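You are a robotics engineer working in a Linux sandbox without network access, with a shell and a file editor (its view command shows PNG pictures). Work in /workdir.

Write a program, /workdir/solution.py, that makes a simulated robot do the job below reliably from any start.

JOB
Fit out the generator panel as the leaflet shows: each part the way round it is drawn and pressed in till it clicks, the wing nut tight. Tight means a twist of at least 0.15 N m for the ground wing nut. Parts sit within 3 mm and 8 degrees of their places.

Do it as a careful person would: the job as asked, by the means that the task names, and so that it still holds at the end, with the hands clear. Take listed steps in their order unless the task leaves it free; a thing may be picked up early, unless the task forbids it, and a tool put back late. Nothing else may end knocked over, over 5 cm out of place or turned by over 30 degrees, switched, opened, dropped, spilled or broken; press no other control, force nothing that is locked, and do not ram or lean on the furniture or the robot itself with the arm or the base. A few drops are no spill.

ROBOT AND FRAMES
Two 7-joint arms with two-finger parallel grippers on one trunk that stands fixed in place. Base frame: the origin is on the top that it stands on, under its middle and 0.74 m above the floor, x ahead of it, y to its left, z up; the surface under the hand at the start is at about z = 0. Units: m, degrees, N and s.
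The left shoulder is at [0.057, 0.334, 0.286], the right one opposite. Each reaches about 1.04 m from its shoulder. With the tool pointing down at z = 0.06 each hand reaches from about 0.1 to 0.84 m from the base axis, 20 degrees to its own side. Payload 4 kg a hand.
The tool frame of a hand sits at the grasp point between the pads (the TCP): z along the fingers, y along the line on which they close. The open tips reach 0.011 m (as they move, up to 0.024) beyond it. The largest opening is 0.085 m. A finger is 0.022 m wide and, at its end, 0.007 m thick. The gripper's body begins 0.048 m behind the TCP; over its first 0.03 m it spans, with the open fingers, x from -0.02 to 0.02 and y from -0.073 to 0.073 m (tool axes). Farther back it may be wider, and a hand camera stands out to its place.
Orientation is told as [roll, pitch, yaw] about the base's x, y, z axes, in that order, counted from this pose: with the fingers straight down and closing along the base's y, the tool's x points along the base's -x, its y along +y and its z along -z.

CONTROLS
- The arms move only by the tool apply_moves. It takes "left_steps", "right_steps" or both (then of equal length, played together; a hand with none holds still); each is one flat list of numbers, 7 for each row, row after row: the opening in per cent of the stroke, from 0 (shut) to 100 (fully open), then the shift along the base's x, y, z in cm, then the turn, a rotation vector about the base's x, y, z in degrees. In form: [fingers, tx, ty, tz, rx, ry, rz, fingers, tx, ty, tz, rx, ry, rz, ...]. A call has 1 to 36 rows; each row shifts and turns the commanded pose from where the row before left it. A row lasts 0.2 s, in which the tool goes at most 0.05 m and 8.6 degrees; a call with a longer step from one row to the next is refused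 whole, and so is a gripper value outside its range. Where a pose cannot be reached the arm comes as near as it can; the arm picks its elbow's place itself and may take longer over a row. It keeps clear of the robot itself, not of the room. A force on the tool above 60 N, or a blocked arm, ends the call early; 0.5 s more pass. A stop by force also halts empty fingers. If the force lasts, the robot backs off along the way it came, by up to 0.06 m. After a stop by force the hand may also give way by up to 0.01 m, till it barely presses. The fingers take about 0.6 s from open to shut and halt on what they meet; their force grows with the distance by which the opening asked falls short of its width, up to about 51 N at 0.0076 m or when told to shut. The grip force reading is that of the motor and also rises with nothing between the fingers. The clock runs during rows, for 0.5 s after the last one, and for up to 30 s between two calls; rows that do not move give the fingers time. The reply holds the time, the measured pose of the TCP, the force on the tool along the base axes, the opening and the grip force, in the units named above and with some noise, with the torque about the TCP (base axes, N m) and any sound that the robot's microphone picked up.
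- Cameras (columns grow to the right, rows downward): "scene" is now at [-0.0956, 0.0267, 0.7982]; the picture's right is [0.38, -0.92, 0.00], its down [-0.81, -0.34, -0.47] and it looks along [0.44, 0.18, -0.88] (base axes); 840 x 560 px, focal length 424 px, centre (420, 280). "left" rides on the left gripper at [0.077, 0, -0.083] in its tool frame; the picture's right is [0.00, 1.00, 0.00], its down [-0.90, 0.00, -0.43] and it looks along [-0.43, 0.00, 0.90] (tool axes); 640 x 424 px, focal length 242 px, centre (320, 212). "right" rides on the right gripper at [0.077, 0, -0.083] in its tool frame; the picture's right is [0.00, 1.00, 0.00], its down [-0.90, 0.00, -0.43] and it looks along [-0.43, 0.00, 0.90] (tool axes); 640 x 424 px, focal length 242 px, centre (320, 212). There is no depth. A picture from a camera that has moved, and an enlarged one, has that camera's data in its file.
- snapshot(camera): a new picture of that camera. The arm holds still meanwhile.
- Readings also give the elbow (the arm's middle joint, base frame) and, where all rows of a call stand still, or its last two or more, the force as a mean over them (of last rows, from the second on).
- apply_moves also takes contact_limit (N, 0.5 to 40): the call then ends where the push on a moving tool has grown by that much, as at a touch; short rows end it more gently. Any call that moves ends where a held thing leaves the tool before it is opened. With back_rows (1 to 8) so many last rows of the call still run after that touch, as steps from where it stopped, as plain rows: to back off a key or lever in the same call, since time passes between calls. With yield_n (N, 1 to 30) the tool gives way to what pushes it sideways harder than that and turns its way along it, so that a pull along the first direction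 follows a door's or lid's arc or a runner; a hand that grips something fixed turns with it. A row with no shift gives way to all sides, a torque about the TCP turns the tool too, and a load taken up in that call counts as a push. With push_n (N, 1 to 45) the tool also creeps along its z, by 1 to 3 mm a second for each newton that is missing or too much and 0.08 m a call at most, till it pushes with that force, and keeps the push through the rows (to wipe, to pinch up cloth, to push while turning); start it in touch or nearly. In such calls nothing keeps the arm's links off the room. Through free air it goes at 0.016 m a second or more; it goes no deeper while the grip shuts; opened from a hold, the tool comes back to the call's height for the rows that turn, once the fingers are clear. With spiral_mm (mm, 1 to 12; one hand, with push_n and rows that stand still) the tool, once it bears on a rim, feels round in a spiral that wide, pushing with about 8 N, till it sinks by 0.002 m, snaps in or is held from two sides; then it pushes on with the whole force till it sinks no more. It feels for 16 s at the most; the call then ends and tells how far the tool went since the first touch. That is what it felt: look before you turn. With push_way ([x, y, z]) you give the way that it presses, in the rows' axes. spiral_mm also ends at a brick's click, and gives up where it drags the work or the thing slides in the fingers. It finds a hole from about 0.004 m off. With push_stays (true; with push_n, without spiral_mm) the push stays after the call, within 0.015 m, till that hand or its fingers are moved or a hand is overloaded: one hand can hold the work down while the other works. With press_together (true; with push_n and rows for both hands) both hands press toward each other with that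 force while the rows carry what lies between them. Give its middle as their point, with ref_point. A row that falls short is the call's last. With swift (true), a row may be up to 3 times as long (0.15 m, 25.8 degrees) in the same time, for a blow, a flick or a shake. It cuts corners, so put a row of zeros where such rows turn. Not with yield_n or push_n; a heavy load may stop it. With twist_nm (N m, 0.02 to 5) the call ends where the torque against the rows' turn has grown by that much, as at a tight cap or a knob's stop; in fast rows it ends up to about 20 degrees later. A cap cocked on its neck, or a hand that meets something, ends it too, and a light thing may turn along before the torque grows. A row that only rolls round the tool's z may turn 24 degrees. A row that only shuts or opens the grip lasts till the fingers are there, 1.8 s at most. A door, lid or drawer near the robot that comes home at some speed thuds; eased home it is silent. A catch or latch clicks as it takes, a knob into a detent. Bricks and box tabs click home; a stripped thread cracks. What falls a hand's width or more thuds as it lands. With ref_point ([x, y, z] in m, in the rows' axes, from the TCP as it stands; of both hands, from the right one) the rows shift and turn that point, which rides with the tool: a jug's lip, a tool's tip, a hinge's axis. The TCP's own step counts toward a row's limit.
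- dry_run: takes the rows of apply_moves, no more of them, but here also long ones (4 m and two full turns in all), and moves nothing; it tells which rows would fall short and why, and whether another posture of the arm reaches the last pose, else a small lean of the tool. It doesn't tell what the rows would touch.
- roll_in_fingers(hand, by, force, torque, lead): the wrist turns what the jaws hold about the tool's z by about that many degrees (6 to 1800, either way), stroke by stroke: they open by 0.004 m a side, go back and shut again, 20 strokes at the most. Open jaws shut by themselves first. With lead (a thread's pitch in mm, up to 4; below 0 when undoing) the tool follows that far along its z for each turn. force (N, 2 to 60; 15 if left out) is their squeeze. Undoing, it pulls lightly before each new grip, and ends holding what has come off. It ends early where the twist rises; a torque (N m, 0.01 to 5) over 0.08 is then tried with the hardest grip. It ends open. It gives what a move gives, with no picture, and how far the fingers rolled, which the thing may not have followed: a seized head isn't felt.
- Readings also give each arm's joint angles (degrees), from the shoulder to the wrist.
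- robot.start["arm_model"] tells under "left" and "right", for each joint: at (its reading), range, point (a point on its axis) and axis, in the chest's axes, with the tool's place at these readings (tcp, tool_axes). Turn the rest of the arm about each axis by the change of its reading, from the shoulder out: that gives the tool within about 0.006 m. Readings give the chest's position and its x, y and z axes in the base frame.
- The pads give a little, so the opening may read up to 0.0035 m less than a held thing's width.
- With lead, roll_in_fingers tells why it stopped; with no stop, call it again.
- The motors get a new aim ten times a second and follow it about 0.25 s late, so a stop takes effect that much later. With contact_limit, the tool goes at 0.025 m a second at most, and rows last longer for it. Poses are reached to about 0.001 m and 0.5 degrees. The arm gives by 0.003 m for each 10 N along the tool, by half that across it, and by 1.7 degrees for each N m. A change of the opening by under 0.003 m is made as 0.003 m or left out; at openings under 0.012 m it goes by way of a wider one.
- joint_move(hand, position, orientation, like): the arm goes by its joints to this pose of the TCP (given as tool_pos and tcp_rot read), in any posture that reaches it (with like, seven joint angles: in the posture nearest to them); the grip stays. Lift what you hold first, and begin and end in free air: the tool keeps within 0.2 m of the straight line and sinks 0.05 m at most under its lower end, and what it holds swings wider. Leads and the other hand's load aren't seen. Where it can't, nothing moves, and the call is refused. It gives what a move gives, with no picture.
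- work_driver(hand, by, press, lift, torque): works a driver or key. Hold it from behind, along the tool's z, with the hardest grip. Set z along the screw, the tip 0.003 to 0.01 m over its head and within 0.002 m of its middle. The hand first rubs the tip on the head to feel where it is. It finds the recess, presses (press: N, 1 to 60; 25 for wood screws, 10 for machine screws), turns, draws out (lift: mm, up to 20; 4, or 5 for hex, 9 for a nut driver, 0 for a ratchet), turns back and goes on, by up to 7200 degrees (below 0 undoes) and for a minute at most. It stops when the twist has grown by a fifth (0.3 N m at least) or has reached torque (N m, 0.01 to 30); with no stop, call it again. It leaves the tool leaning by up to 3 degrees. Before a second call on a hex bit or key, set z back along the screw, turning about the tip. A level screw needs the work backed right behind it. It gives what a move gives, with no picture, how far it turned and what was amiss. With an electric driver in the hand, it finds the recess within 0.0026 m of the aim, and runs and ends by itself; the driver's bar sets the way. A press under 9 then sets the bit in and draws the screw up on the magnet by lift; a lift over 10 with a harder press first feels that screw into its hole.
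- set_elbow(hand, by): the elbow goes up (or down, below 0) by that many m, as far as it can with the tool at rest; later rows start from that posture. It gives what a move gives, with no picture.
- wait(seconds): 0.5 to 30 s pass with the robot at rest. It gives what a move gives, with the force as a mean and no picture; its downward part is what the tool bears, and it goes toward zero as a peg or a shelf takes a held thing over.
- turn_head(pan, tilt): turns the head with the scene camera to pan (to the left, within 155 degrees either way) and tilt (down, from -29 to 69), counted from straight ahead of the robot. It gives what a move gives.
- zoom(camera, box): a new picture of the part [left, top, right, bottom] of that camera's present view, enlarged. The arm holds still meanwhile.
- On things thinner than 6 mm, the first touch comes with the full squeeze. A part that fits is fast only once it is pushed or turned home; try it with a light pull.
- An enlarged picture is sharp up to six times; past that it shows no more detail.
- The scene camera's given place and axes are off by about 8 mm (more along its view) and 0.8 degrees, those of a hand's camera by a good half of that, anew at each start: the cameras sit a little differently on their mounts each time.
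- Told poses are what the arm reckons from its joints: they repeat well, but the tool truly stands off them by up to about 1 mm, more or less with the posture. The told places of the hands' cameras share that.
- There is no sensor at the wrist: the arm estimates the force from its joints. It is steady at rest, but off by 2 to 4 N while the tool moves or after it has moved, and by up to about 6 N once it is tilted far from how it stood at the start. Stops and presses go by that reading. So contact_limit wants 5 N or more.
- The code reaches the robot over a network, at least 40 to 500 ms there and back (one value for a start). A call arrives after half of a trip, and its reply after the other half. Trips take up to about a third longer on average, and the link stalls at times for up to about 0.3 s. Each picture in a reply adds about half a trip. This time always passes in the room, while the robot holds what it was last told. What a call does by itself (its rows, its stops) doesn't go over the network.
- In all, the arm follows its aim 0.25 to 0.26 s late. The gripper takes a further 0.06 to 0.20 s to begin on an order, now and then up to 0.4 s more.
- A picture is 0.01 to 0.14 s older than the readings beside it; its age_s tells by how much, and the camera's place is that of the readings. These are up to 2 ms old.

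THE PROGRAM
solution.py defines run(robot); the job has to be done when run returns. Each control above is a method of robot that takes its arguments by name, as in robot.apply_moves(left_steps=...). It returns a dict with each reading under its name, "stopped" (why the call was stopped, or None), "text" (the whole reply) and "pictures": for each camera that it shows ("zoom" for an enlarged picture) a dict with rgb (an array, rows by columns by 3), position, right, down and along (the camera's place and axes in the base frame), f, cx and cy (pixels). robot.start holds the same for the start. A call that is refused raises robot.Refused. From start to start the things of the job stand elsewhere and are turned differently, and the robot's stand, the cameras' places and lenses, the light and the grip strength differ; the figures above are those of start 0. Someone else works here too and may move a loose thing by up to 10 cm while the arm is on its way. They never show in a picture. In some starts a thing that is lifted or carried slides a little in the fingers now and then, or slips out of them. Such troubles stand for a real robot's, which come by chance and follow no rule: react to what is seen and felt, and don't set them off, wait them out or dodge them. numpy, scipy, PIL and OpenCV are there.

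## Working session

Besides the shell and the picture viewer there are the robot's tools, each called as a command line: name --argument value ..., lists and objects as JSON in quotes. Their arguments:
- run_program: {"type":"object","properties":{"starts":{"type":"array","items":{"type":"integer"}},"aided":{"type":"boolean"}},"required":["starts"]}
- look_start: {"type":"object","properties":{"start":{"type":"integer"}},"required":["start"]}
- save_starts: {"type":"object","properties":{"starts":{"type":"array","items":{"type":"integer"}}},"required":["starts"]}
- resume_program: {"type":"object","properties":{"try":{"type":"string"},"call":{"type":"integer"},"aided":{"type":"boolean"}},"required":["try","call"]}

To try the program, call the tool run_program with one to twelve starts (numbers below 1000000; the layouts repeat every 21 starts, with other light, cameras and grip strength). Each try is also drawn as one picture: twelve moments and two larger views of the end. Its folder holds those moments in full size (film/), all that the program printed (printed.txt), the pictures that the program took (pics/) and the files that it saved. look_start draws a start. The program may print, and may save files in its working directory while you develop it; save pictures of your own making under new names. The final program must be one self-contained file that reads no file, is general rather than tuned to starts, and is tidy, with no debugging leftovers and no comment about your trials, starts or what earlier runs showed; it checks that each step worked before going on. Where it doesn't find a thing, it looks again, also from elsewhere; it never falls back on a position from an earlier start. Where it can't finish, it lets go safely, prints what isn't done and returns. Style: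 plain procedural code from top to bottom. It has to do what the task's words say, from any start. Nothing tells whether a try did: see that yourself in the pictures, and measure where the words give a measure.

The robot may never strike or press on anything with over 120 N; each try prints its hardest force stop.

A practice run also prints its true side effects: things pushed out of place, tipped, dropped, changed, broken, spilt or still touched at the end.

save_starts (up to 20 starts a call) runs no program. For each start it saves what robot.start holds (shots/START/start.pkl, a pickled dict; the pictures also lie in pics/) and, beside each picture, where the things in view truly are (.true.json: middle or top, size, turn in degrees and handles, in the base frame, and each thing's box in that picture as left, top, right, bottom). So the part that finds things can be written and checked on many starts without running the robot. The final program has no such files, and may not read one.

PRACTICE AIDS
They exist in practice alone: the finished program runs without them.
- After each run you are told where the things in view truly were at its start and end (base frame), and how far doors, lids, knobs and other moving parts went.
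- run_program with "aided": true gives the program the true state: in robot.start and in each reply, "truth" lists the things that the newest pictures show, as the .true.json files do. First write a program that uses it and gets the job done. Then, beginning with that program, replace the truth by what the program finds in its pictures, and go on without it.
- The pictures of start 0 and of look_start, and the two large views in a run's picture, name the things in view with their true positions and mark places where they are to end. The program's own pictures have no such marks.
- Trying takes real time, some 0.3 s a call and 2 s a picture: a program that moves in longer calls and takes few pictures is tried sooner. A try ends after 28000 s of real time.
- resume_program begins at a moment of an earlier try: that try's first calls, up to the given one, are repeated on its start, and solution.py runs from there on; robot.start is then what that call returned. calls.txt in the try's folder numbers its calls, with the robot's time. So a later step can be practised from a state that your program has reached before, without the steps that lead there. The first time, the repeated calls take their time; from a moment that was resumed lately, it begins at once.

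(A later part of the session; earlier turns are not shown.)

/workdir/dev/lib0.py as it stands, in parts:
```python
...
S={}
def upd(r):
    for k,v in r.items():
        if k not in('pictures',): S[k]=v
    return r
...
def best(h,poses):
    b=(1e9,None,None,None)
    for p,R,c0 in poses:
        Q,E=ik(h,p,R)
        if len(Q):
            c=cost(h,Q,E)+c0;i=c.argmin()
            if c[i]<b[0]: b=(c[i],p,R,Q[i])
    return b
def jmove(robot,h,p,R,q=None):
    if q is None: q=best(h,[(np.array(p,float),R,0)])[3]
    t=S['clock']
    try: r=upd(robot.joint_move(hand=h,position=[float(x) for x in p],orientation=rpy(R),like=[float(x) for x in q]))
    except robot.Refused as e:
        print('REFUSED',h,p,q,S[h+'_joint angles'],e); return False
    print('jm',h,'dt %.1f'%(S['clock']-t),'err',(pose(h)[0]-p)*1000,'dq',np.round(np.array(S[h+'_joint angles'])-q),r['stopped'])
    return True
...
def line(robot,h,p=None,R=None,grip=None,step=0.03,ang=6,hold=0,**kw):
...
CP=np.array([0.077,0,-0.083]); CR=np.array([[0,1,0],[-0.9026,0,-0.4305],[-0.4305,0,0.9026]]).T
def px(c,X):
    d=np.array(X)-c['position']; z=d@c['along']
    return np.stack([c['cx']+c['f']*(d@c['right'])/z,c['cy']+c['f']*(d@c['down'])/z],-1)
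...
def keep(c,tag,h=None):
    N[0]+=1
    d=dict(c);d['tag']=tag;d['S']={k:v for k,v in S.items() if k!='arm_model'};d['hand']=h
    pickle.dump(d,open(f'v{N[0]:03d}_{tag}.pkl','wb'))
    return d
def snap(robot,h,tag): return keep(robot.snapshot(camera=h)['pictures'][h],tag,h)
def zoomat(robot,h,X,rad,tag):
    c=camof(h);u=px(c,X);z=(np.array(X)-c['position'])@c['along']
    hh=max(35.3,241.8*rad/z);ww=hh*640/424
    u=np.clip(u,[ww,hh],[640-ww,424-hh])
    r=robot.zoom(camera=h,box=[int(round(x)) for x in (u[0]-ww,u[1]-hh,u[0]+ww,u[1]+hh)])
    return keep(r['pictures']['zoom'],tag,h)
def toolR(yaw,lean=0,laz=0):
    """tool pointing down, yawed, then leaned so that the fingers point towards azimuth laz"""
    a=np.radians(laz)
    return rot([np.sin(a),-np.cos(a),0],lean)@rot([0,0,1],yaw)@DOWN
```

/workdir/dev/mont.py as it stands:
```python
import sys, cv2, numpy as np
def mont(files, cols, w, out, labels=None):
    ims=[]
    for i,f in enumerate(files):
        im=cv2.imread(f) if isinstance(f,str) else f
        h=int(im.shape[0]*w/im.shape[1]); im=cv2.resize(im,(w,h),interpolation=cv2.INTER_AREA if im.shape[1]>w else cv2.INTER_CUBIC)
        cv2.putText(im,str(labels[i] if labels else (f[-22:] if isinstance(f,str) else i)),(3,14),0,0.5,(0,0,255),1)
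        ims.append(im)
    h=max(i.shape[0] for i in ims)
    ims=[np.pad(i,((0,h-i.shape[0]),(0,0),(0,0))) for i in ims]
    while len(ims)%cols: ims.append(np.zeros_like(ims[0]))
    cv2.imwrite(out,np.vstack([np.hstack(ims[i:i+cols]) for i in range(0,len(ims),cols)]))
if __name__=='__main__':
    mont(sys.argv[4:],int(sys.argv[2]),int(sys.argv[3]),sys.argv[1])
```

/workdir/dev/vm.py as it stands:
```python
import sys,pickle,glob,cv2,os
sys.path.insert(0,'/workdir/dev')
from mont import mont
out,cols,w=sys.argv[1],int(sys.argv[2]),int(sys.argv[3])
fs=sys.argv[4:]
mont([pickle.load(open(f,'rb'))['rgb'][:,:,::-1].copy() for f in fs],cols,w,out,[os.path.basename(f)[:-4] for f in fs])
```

View /workdir/tmp/a.png

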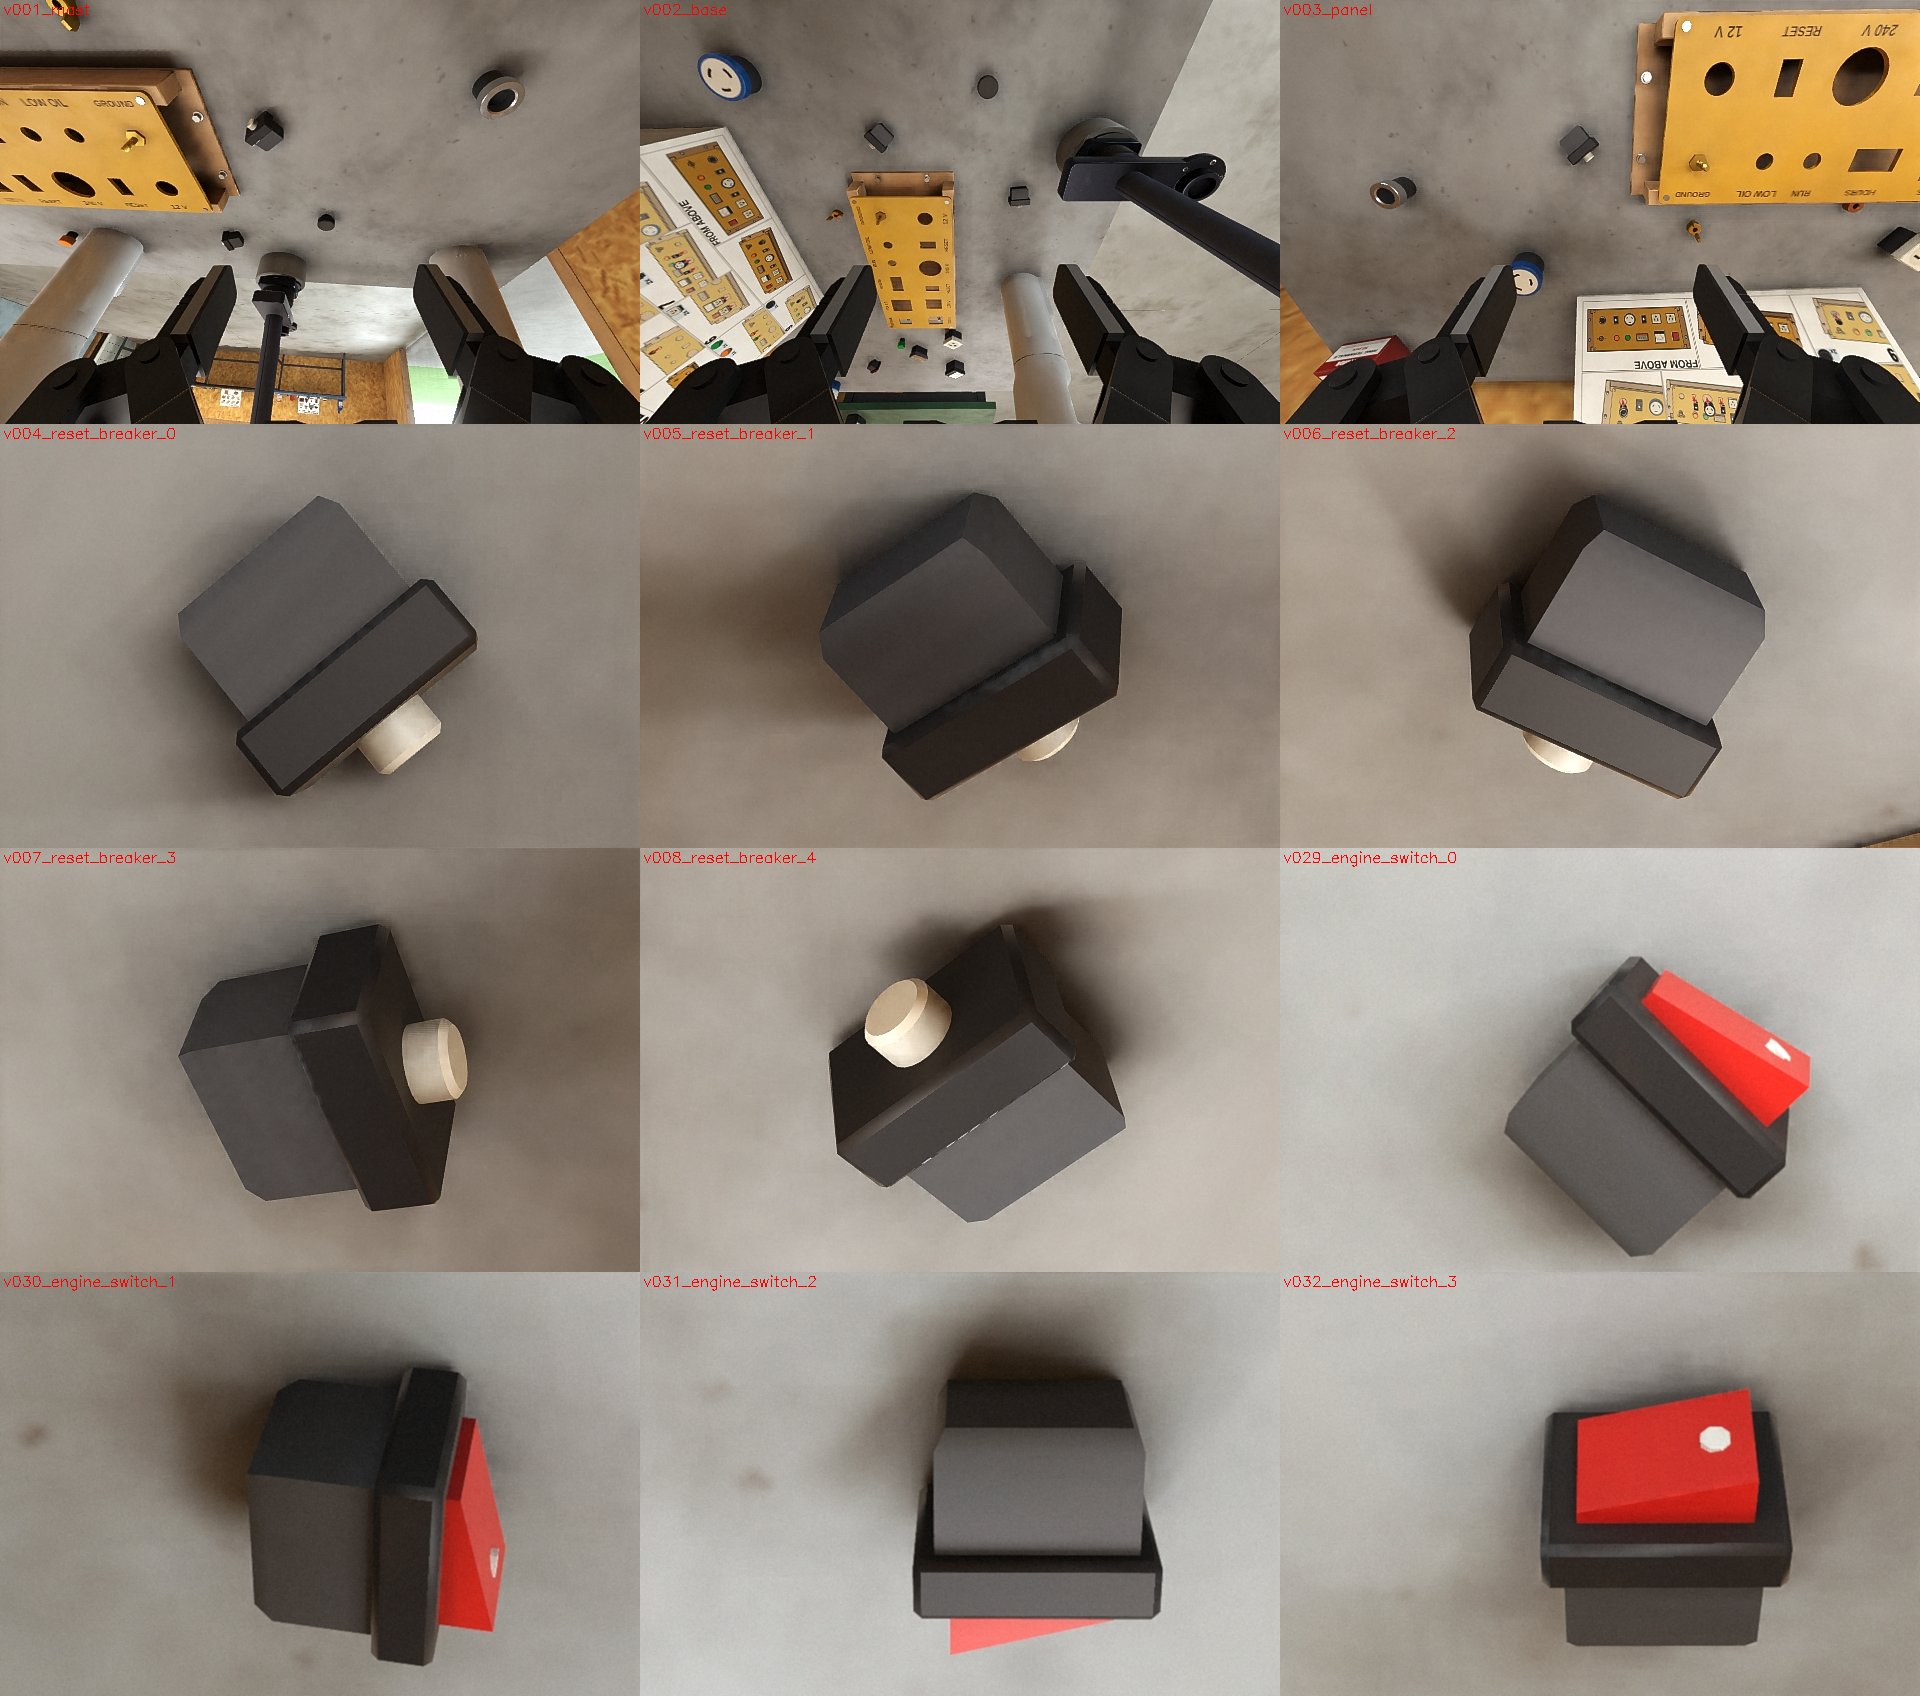

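View /workdir/tmp/b.png

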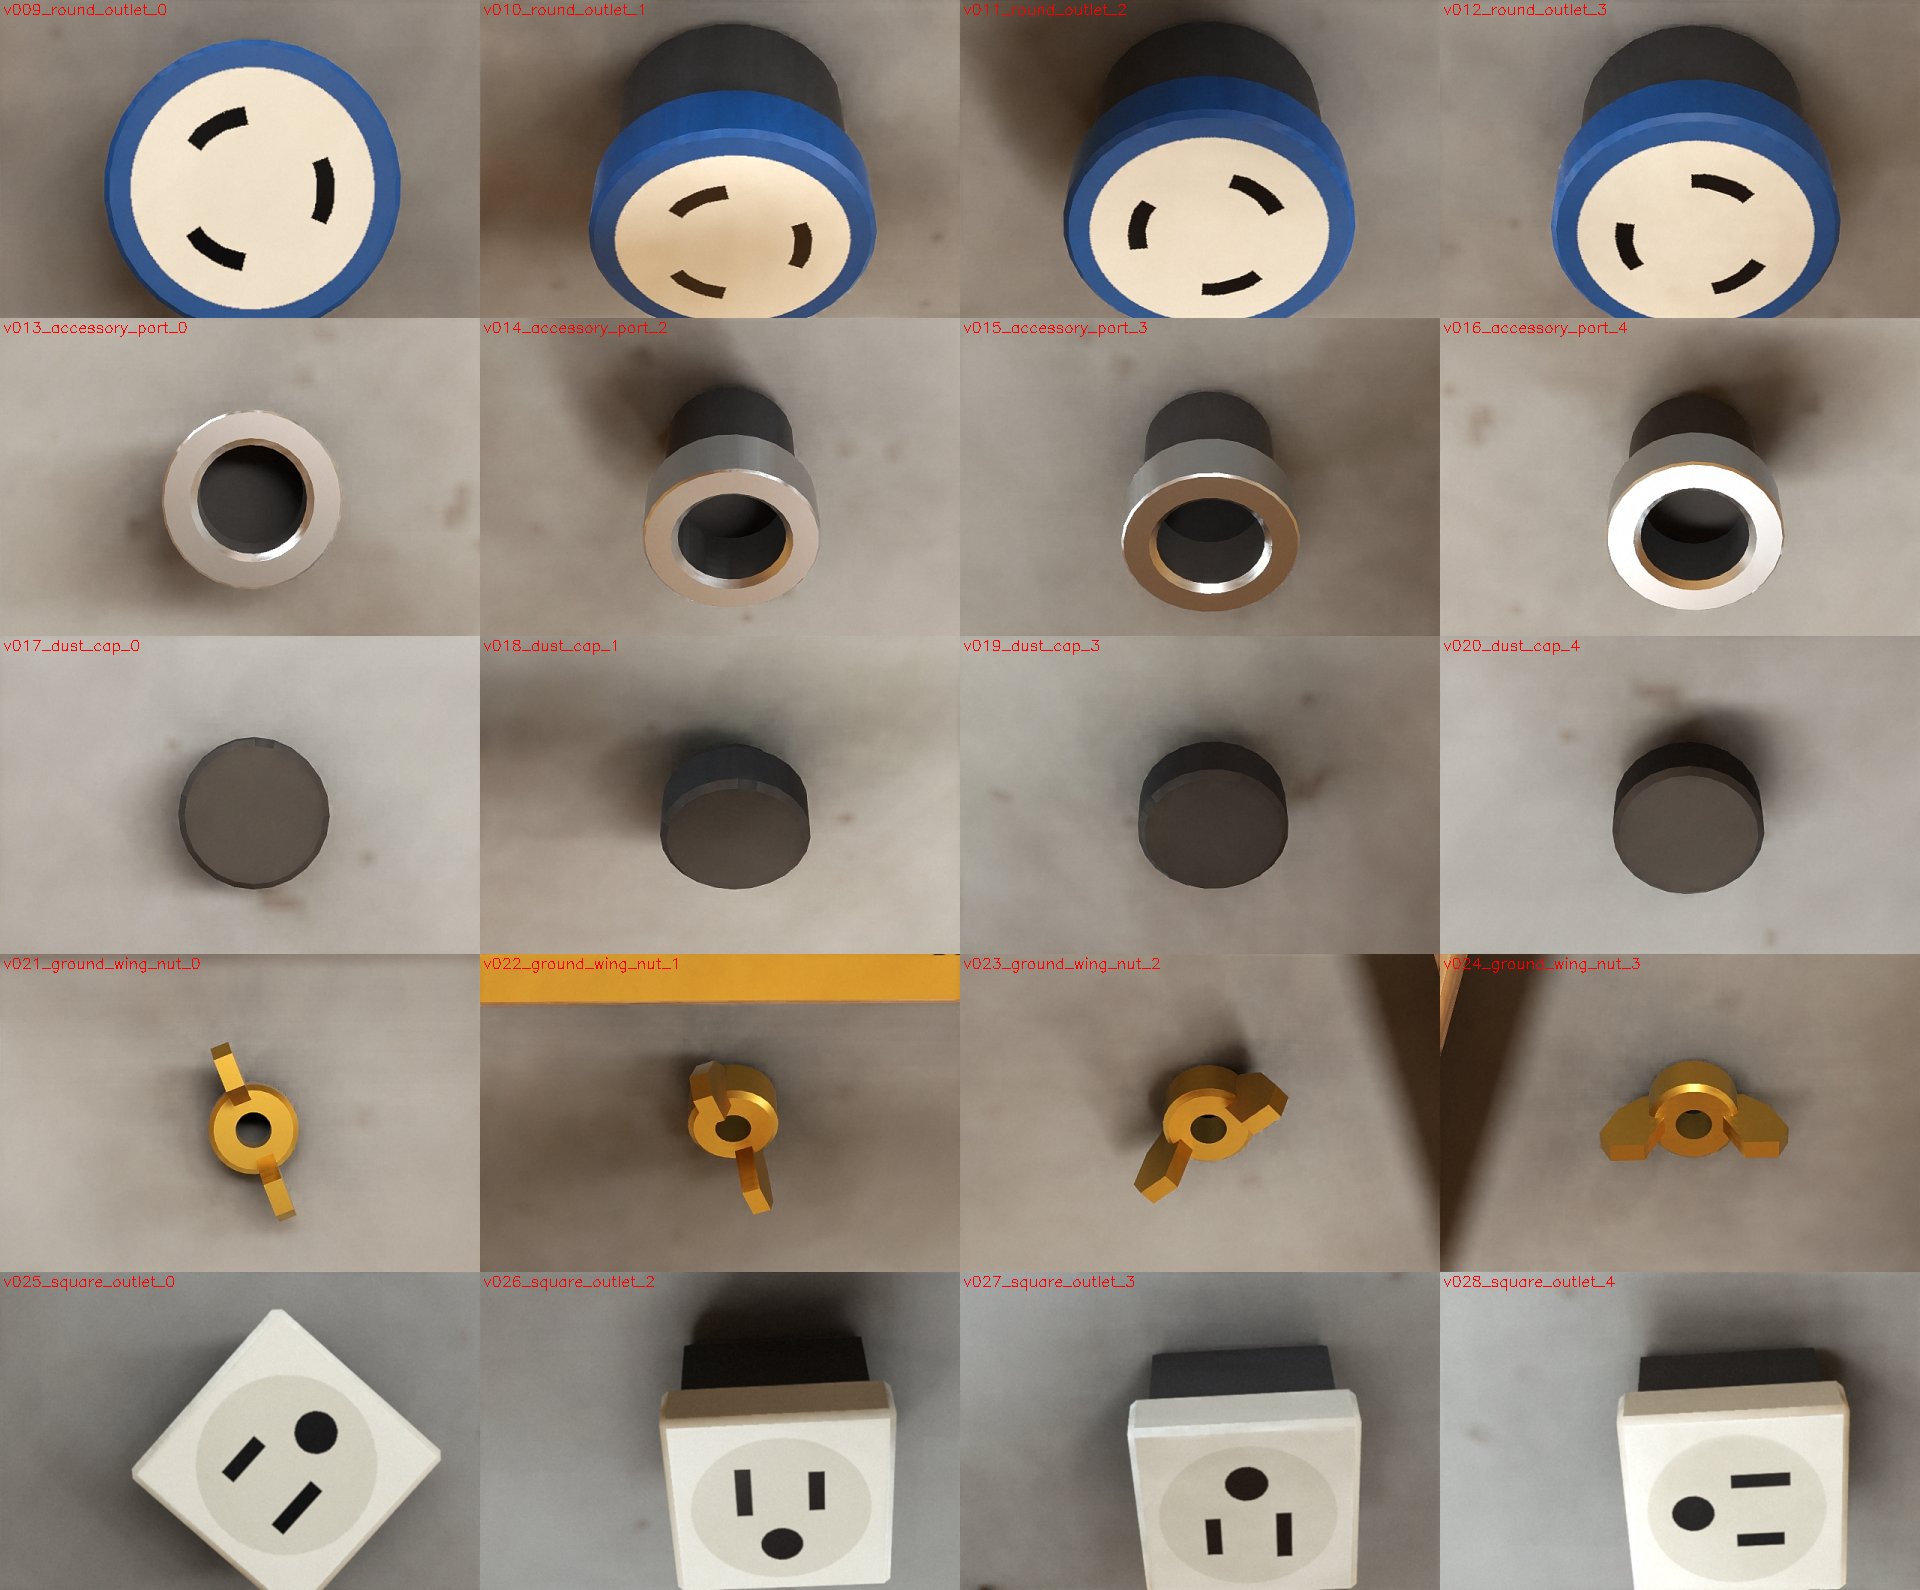

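View /workdir/tmp/c.png

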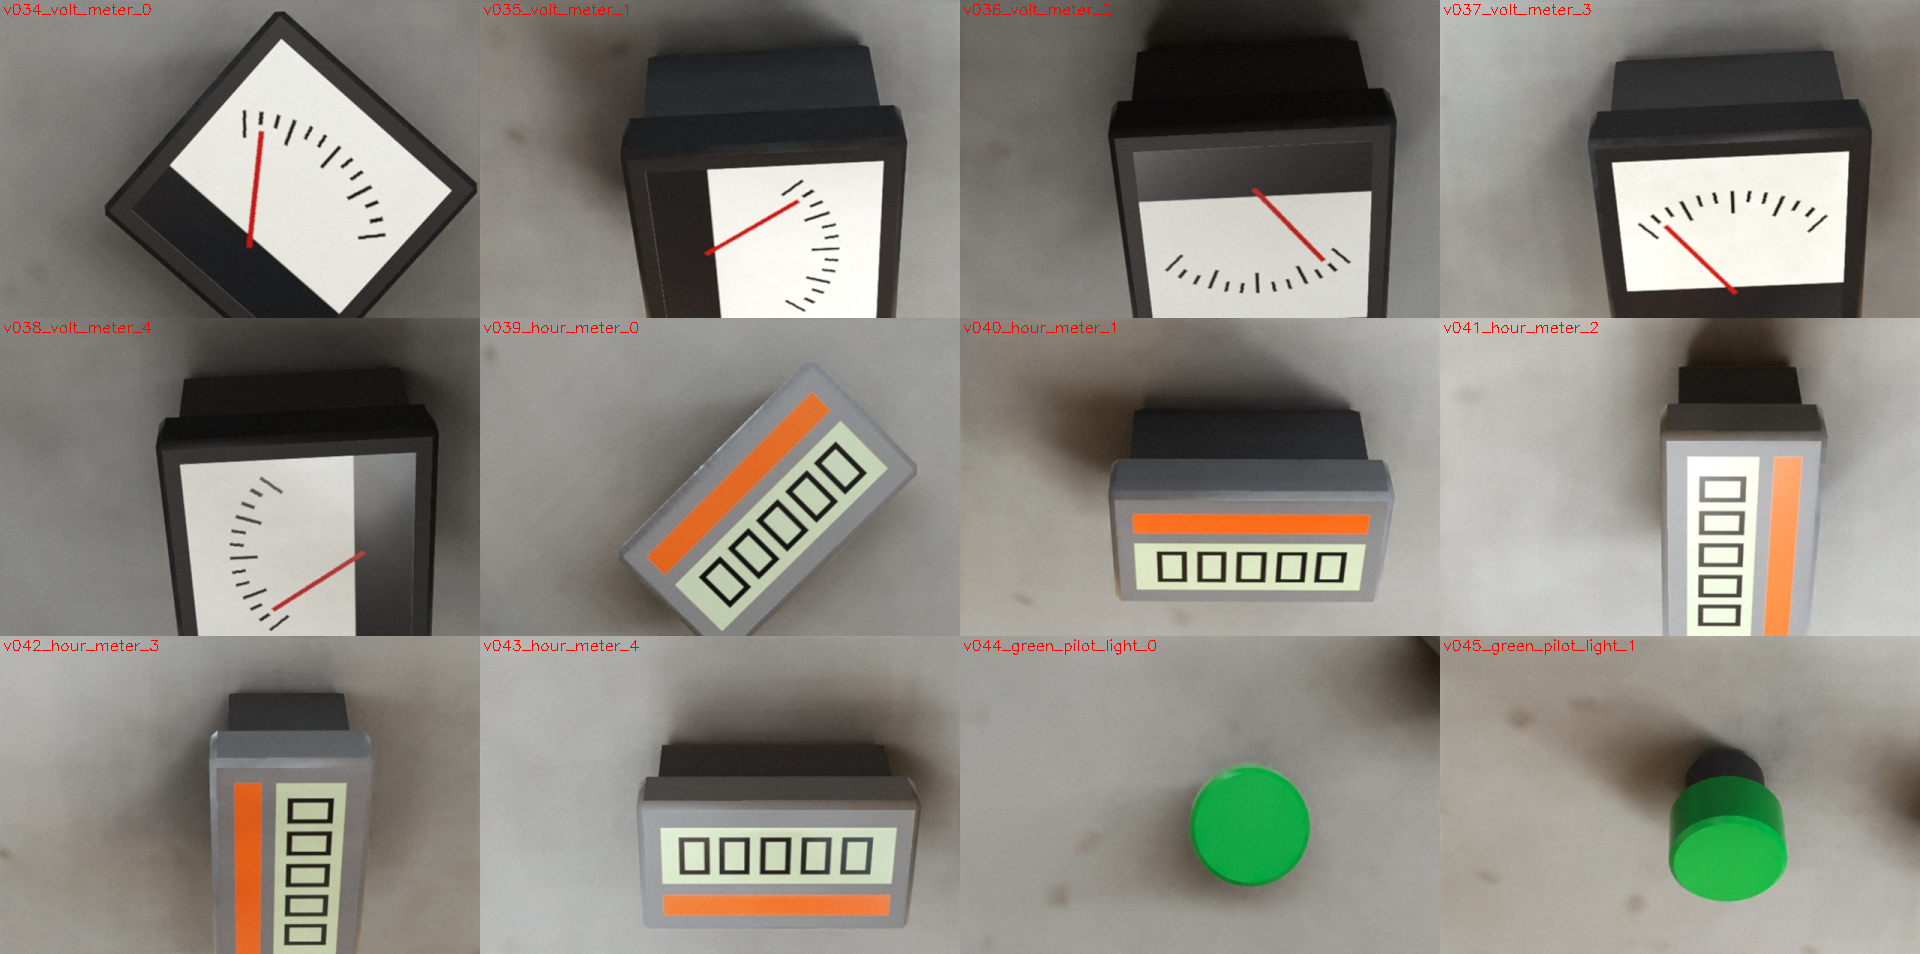

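```bash
cd /workdir; python3 - <<'E'
import json,collections
d=collections.defaultdict(set);yaw=collections.defaultdict(list)
for s in range(0,40):
    for x in json.load(open(f'shots/{s}/pics/000_scene.true.json'))['things']:
        d[x['name']].add((tuple(x['size']),x['tilt'],tuple(x['foot_top_z'])))
        if s<21: yaw[x['name']].append(int(x['yaw']))
for k in d: print(k,d[k])
for k in ('round outlet','generator panel leaflet','spray can','terminal box'): print(k,yaw[k])
E
cat > dev/exp2.py <<'E'
def head(robot,X,rad,tag):
    c=robot.snapshot(camera='scene')['pictures']['scene']
    u=px(c,X);z=(np.array(X)-c['position'])@c['along'];hh=c['f']*rad/z;ww=hh*1.5
    u=np.clip(u,[ww,hh],[840-ww,560-hh])
    keep(robot.zoom(camera='scene',box=[int(round(x)) for x in (u[0]-ww,u[1]-hh,u[0]+ww,u[1]+hh)])['pictures']['zoom'],tag)
def run(robot):
    upd(robot.start)
    C=np.array([0.3,0.27,0.045])
    for h in ('right','left'):
        views=[(0,-20,0,0.3),(90,0,0,0.25),(180,0,0,0.25),(-90,0,0,0.25),(45,-15,-0.1,0.2),(0,10,0.1,0.2)] if h=='right' else [(0,-20,0,0.3),(-90,-10,0,0.25),(180,0,0,0.25),(120,-10,0,0.25),(-45,-15,-0.1,0.2),(-60,10,0.1,0.2)]
        for k,(yaw,lean,dy,dist) in enumerate(views):
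            R=toolR(yaw,lean,yaw);X=C+[0,dy,0]
            p=X-dist*(R@CR)[:,2]-R@CP
            b=best(h,[(p,R,0)])
            if b[1] is None: print('no ik',h,k); continue
            if jmove(robot,h,p,R,b[3]):
                snap(robot,h,f'panel_{h}{k}')
                if k>=4 or k==0:
                    for dy2 in (-0.07,0.07): zoomat(robot,h,X+[0,dy2,0],0.07,f'panelz_{h}{k}')
        if h=='right': jmove(robot,h,np.array([0.4,-0.2,0.3]),toolR(0))
    # look at the right gripper with the left camera
    R=toolR(-90,60,-90); X=np.array([0.4,-0.15,0.35])
    p=X-0.38*(R@CR)[:,2]-R@CP
    jmove(robot,'left',p,R)
    jmove(robot,'right',np.array([0.4,-0.15,0.25]),toolR(0)); zoomat(robot,'left',X,0.17,'hand_side')
    jmove(robot,'right',np.array([0.4,-0.15,0.25]),toolR(-90)); zoomat(robot,'left',X,0.17,'hand_front')
    for g in (100,50,0):
        line(robot,'right',grip=g,hold=3); zoomat(robot,'left',X-[0,0,0.07],0.07,f'hand_front{g}'); snap(robot,'right',f'own{g}')
    jmove(robot,'right',np.array([0.4,-0.15,0.25]),toolR(0)); zoomat(robot,'left',X-[0,0,0.07],0.07,'hand_side0')
    X=np.array([-0.03,0,0.15]);R=toolR(-110,50,-110);p=X-0.4*(R@CR)[:,2]-R@CP
    jmove(robot,'right',np.array([0.27,-0.15,0.08]),toolR(0))
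    for g in (0,25,50,75,100):
        line(robot,'right',p=[0.27,-0.15,0.035],grip=g,hold=3)
        r=line(robot,'right',p=[0.27,-0.15,0.0],step=0.002,contact_limit=6)
        print(g,S['right_finger_gap'],S['right_tool_pos'],S['right_contact_force'],r['stopped'],S['clock'])
        r=upd(robot.wait(seconds=0.6)); print('   ',S['right_tool_pos'],S['right_contact_force'])
    print(r['text'])
    line(robot,'right',p=[0.27,-0.15,0.2],grip=100)
    R=toolR(120,25,140);X=np.array([-0.03,0,0.1]);p=X-0.4*(R@CR)[:,2]-R@CP
    jmove(robot,'right',p,R);snap(robot,'right','mast')
    R=toolR(180,35,180);X=np.array([-0.03,0,0.1]);p=X-0.4*(R@CR)[:,2]-R@CP
    jmove(robot,'right',p,R);snap(robot,'right','mast')
E
cat dev/lib0.py dev/exp2.py > solution.py
```

```text
ground collar {((0.018, 0.017, 0.009), 0, (0.0, 0.009))}
square outlet {((0.04, 0.04, 0.033), 0, (0.0, 0.033))}
reset breaker {((0.022, 0.034, 0.035), 79, (-0.003, 0.025))}
round outlet {((0.05, 0.05, 0.037), 0, (0.0, 0.037))}
accessory port {((0.031, 0.031, 0.033), 0, (0.0, 0.033))}
engine switch {((0.028, 0.034, 0.035), 79, (-0.003, 0.031))}
volt meter {((0.048, 0.048, 0.035), 0, (0.0, 0.035))}
hour meter {((0.05, 0.028, 0.031), 0, (0.0, 0.031))}
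green pilot light {((0.022, 0.022, 0.025), 0, (0.0, 0.025))}
orange pilot light {((0.022, 0.022, 0.025), 0, (0.0, 0.025))}
dust cap {((0.027, 0.027, 0.018), 0, (0.0, 0.018))}
ground wing nut {((0.034, 0.017, 0.017), 0, (0.0, 0.017))}
generator panel leaflet {((0.42, 0.193, 0.265), 0, (0.0, 0.265))}
terminal box {((0.1, 0.07, 0.05), 0, (0.0, 0.05))}
spray can {((0.064, 0.064, 0.2), 0, (0.0, 0.2))}
round outlet [-1, 118, -86, 168, 100, 134, 54, -10, -9, 23, -145, 146, -116, 133, 120, -62, 94, 141, -139, -70, 154]
generator panel leaflet [-88, 0, 0, -95, -3, -143, -131, -93, -97, 179, -91, -89, -90, -94, -91, -93, -138, 1, -83, 180, 1]
spray can [-102, -102]
terminal box [-78, -78]
```

run_program --starts '[0]'

```text
start 0: the program ran to its end; ended at 137 s after 66 calls; force stops 0; side effects: none; picture: runs/008_start0/film.png
truly, at the start (base frame, m): ground collar middle [0.396, 0.312, 0.005], turned 140.0 degrees; square outlet middle [0.451, 0.397, 0.017], turned 151.0 degrees; square outlet middle [0.22, 0.541, 0.017], turned -132.0 degrees; reset breaker middle [0.32, -0.023, 0.011], turned -141.0 degrees; reset breaker middle [0.099, 0.079, 0.011], turned -85.0 degrees; round outlet middle [0.484, -0.103, 0.019], turned -1.0 degrees; accessory port middle [0.367, -0.235, 0.017], turned 137.0 degrees; engine switch middle [0.476, 0.718, 0.014], turned -45.0 degrees; volt meter middle [0.216, 0.73, 0.018], turned 48.0 degrees; hour meter middle [0.323, 0.628, 0.016], turned -46.0 degrees; green pilot light middle [0.368, 0.572, 0.013], turned -13.0 degrees; orange pilot light middle [0.08, 0.408, 0.013], turned -46.0 degrees; dust cap middle [0.165, -0.091, 0.009], turned 171.0 degrees; ground wing nut middle [0.426, 0.119, 0.009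], turned 21.0 degrees; generator panel leaflet middle [0.632, 0.175, 0.133], turned -88.0 degrees
truly, at the end (base frame, m): square outlet middle [0.451, 0.397, 0.017], turned 151.0 degrees; square outlet middle [0.22, 0.541, 0.017], turned -132.0 degrees; reset breaker middle [0.32, -0.023, 0.011], turned -141.0 degrees; reset breaker middle [0.099, 0.079, 0.011], turned -85.0 degrees; round outlet middle [0.484, -0.103, 0.019], turned -1.0 degrees; accessory port middle [0.367, -0.235, 0.017], turned 137.0 degrees; engine switch middle [0.476, 0.718, 0.014], turned -45.0 degrees; volt meter middle [0.216, 0.73, 0.018], turned 48.0 degrees; hour meter middle [0.323, 0.628, 0.016], turned -46.0 degrees; green pilot light middle [0.368, 0.572, 0.013], turned -13.0 degrees; orange pilot light middle [0.08, 0.408, 0.013], turned -46.0 degrees; dust cap middle [0.165, -0.091, 0.009], turned 171.0 degrees; ground wing nut middle [0.426, 0.119, 0.009], turned 21.0 degrees; generator panel leaflet middle [0.632, 0.175, 0.133], turned -88.0 degrees
  0.  0.  1.] None
jm right dt 5.5 err [-0.2  0.  -0.2] dq [-0.  1. -0. -1.  1.  0. -0.] None
jm right dt 2.9 err [ 0.  -0.4 -0.4] dq [ 1.  1.  1. -1.  1.  0.  0.] None
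0 0.0 [0.2701, -0.1493, 0.0238] [0.2, -0.6, -0.1] stopped in row 8 (right hand): the force on the tool changed by as much as was asked; the commanded pose now lies on the row's line, as far along as the tool got 99.3
    [0.2703, -0.1492, 0.0238] [0.3, -0.4, -0.7]
25 0.0206 [0.2692, -0.1497, 0.0241] [1.1, -0.7, 5.0] stopped in row 8 (right hand): the force on the tool changed by as much as was asked; the commanded pose now lies on the row's line, as far along as the tool got 104.0
    [0.2696, -0.1508, 0.0241] [0.8, -0.9, 4.7]
50 0.0427 [0.2702, -0.1496, 0.0219] [0.9, -0.6, 3.9] stopped in row 9 (right hand): the force on the tool changed by as much as was asked; the commanded pose now lies on the row's line, as far along as the tool got 108.8
    [0.2703, -0.1495, 0.0219] [1.0, -0.5, 3.5]
75 0.064 [0.2697, -0.1504, 0.0182] [-0.9, -2.0, 2.8] stopped in row 10 (right hand): the force on the tool changed by as much as was asked; the commanded pose now lies on the row's line, as far along as the tool got 114.0
    [0.2698, -0.1503, 0.0182] [-0.7, -2.0, 2.6]
100 0.0851 [0.2694, -0.1498, 0.0111] [0.2, 0.9, 2.6] stopped in row 15 (right hand): the force on the tool changed by as much as was asked; the commanded pose now lies on the row's line, as far along as the tool got 120.1
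    [0.2696, -0.1498, 0.0111] [0.2, 1.0, 2.5]
clock: 121.3
left_tool_pos: [0.4002, 0.1181, 0.4048]
left_tcp_rot: [0.3, -60.1, -90.5]
left_contact_force: [-1.4, -0.2, -2.3]
left_mean force: [-1.46, -0.24, -2.26]
left_wrist_torque: [0.22, -0.14, 0.14]
left_finger_gap: 0.0851
left_finger_force: 0.0
left_joint angles: [20.2, 9.4, 34.7, 109.0, -62.0, 90.1, -58.6]
left_elbow: [0.1301, 0.3111, 0.6999]
right_tool_pos: [0.2696, -0.1498, 0.0111]
right_tcp_rot: [0.0, 0.0, 0.0]
right_contact_force: [0.2, 1.0, 2.5]
right_mean force: [0.16, 0.99, 2.56]
right_wrist_torque: [-0.18, 0.28, 0.21]
right_finger_gap: 0.0851
right_finger_force: 0.0
right_joint angles: [27.4, 36.2, -17.4, 138.0, 55.5, 12.4, 83.5]
right_elbow: [0.282, -0.221, 0.6259]
chest position: [-0.0001, -0.0, 0.2858]
chest axes: [[1.0, 0.0, 0.0], [0.0, 1.0, 0.0], [0.0, 0.0, 1.0]]
head pan, tilt: [22.5, 61.6]
jm right dt 10.5 err [ 0.0068  0.0887 -0.4829] dq [-0.  1.  0. -1.  0. -0.  0.] None
jm right dt 3.1 err [-0.8605  0.3    -0.8526] dq [ 0.  1.  0. -1.  0.  0.  0.] None
```

```bash
cd /workdir; ls runs/008_start0 | head -80 | tr '\n' ' '; head -40 runs/008_start0/printed.txt
```

```text
calls.txt film film.png pics printed.txt solution.py v001_panel_right1.pkl v002_panel_right2.pkl v003_panel_right3.pkl v004_panel_right4.pkl v005_panelz_right4.pkl v006_panelz_right4.pkl v007_panel_left0.pkl v008_panelz_left0.pkl v009_panelz_left0.pkl v010_panel_left1.pkl v011_panel_left2.pkl v012_panel_left3.pkl v013_panel_left4.pkl v014_panelz_left4.pkl v015_panelz_left4.pkl v016_panel_left5.pkl v017_panelz_left5.pkl v018_panelz_left5.pkl v019_hand_side.pkl v020_hand_front.pkl v021_hand_front100.pkl v022_own100.pkl v023_hand_front50.pkl v024_own50.pkl v025_hand_front0.pkl v026_own0.pkl v027_hand_side0.pkl v028_mast.pkl v029_mast.pkl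 no ik right 0
jm right dt 15.0 err [ 0.1   -0.275  0.05 ] dq [ 0. -0.  1.  0. -1.  0.  1.] None
jm right dt 5.4 err [-0.325  0.    -0.05 ] dq [-0. -0. -1. -0.  1.  0. -0.] None
jm right dt 5.2 err [-0.1   -0.225 -0.45 ] dq [-0. -0. -1.  0.  1.  0. -0.] None
jm right dt 7.4 err [-0.132   0.368   0.6477] dq [ 0.  1. -0. -1.  1. -0. -0.] None
no ik right 5
jm right dt 3.8 err [0.1 0.1 0. ] dq [ 1.  1.  1. -1. -0. -0.  0.] None
jm left dt 5.4 err [0.1804 0.2    0.1082] dq [ 3. -2.  3.  2.  2. -1. -0.] None
jm left dt 3.9 err [ 0.     -0.4888 -0.4008] dq [ 4. -3.  5.  2.  3. -0. -2.] None
jm left dt 6.0 err [-0.025 -0.3   -0.25 ] dq [ 2. -4.  0.  2.  5. -1. -4.] None
jm left dt 3.1 err [-0.1944 -0.2331 -0.3008] dq [-2. -3. -2.  2.  3. -0. -2.] None
jm left dt 10.6 err [ 0.168  -0.068   0.2477] dq [ 1. -2.  1.  1.  1. -0. -0.] None
jm left dt 5.4 err [ 0.148  -0.4265 -0.2583] dq [-0. -3. -1.  1.  4. -1. -3.] None
jm left dt 3.6 err [ 0.     -0.6512  0.0951] dq [ 0. -1. -0.  1.  1. -0.  0.] None
jm right dt 1.4 err [-0.1  0.2 -0.5] dq [ 1.  1.  1. -1.  1.  0. -1.] None
jm right dt 5.4 err [-0.4  0.1 -0.2] dq [ 1.  1.  1. -1.  0.  0.  1.] None
jm right dt 5.5 err [-0.2  0.  -0.2] dq [-0.  1. -0. -1.  1.  0. -0.] None
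jm right dt 2.9 err [ 0.  -0.4 -0.4] dq [ 1.  1.  1. -1.  1.  0.  0.] None
0 0.0 [0.2701, -0.1493, 0.0238] [0.2, -0.6, -0.1] stopped in row 8 (right hand): the force on the tool changed by as much as was asked; the commanded pose now lies on the row's line, as far along as the tool got 99.3
    [0.2703, -0.1492, 0.0238] [0.3, -0.4, -0.7]
25 0.0206 [0.2692, -0.1497, 0.0241] [1.1, -0.7, 5.0] stopped in row 8 (right hand): the force on the tool changed by as much as was asked; the commanded pose now lies on the row's line, as far along as the tool got 104.0
    [0.2696, -0.1508, 0.0241] [0.8, -0.9, 4.7]
50 0.0427 [0.2702, -0.1496, 0.0219] [0.9, -0.6, 3.9] stopped in row 9 (right hand): the force on the tool changed by as much as was asked; the commanded pose now lies on the row's line, as far along as the tool got 108.8
    [0.2703, -0.1495, 0.0219] [1.0, -0.5, 3.5]
75 0.064 [0.2697, -0.1504, 0.0182] [-0.9, -2.0, 2.8] stopped in row 10 (right hand): the force on the tool changed by as much as was asked; the commanded pose now lies on the row's line, as far along as the tool got 114.0
    [0.2698, -0.1503, 0.0182] [-0.7, -2.0, 2.6]
100 0.0851 [0.2694, -0.1498, 0.0111] [0.2, 0.9, 2.6] stopped in row 15 (right hand): the force on the tool changed by as much as was asked; the commanded pose now lies on the row's line, as far along as the tool got 120.1
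    [0.2696, -0.1498, 0.0111] [0.2, 1.0, 2.5]
clock: 121.3
left_tool_pos: [0.4002, 0.1181, 0.4048]
left_tcp_rot: [0.3, -60.1, -90.5]
left_contact_force: [-1.4, -0.2, -2.3]
left_mean force: [-1.46, -0.24, -2.26]
left_wrist_torque: [0.22, -0.14, 0.14]
left_finger_gap: 0.0851
left_finger_force: 0.0
left_joint angles: [20.2, 9.4, 34.7, 109.0, -62.0, 90.1, -58.6]
left_elbow: [0.1301, 0.3111, 0.6999]
right_tool_pos: [0.2696, -0.1498, 0.0111]
right_tcp_rot: [0.0, 0.0, 0.0]
```

```bash
cd /workdir; python3 dev/vm.py tmp/a.png 3 640 runs/008_start0/v019* runs/008_start0/v02*;  python3 dev/vm.py tmp/b.png 3 640 runs/008_start0/v00[1478]* runs/008_start0/v009* runs/008_start0/v01[04578]* runs/008_start0/v00[56]*
```

```text
(no output)
```

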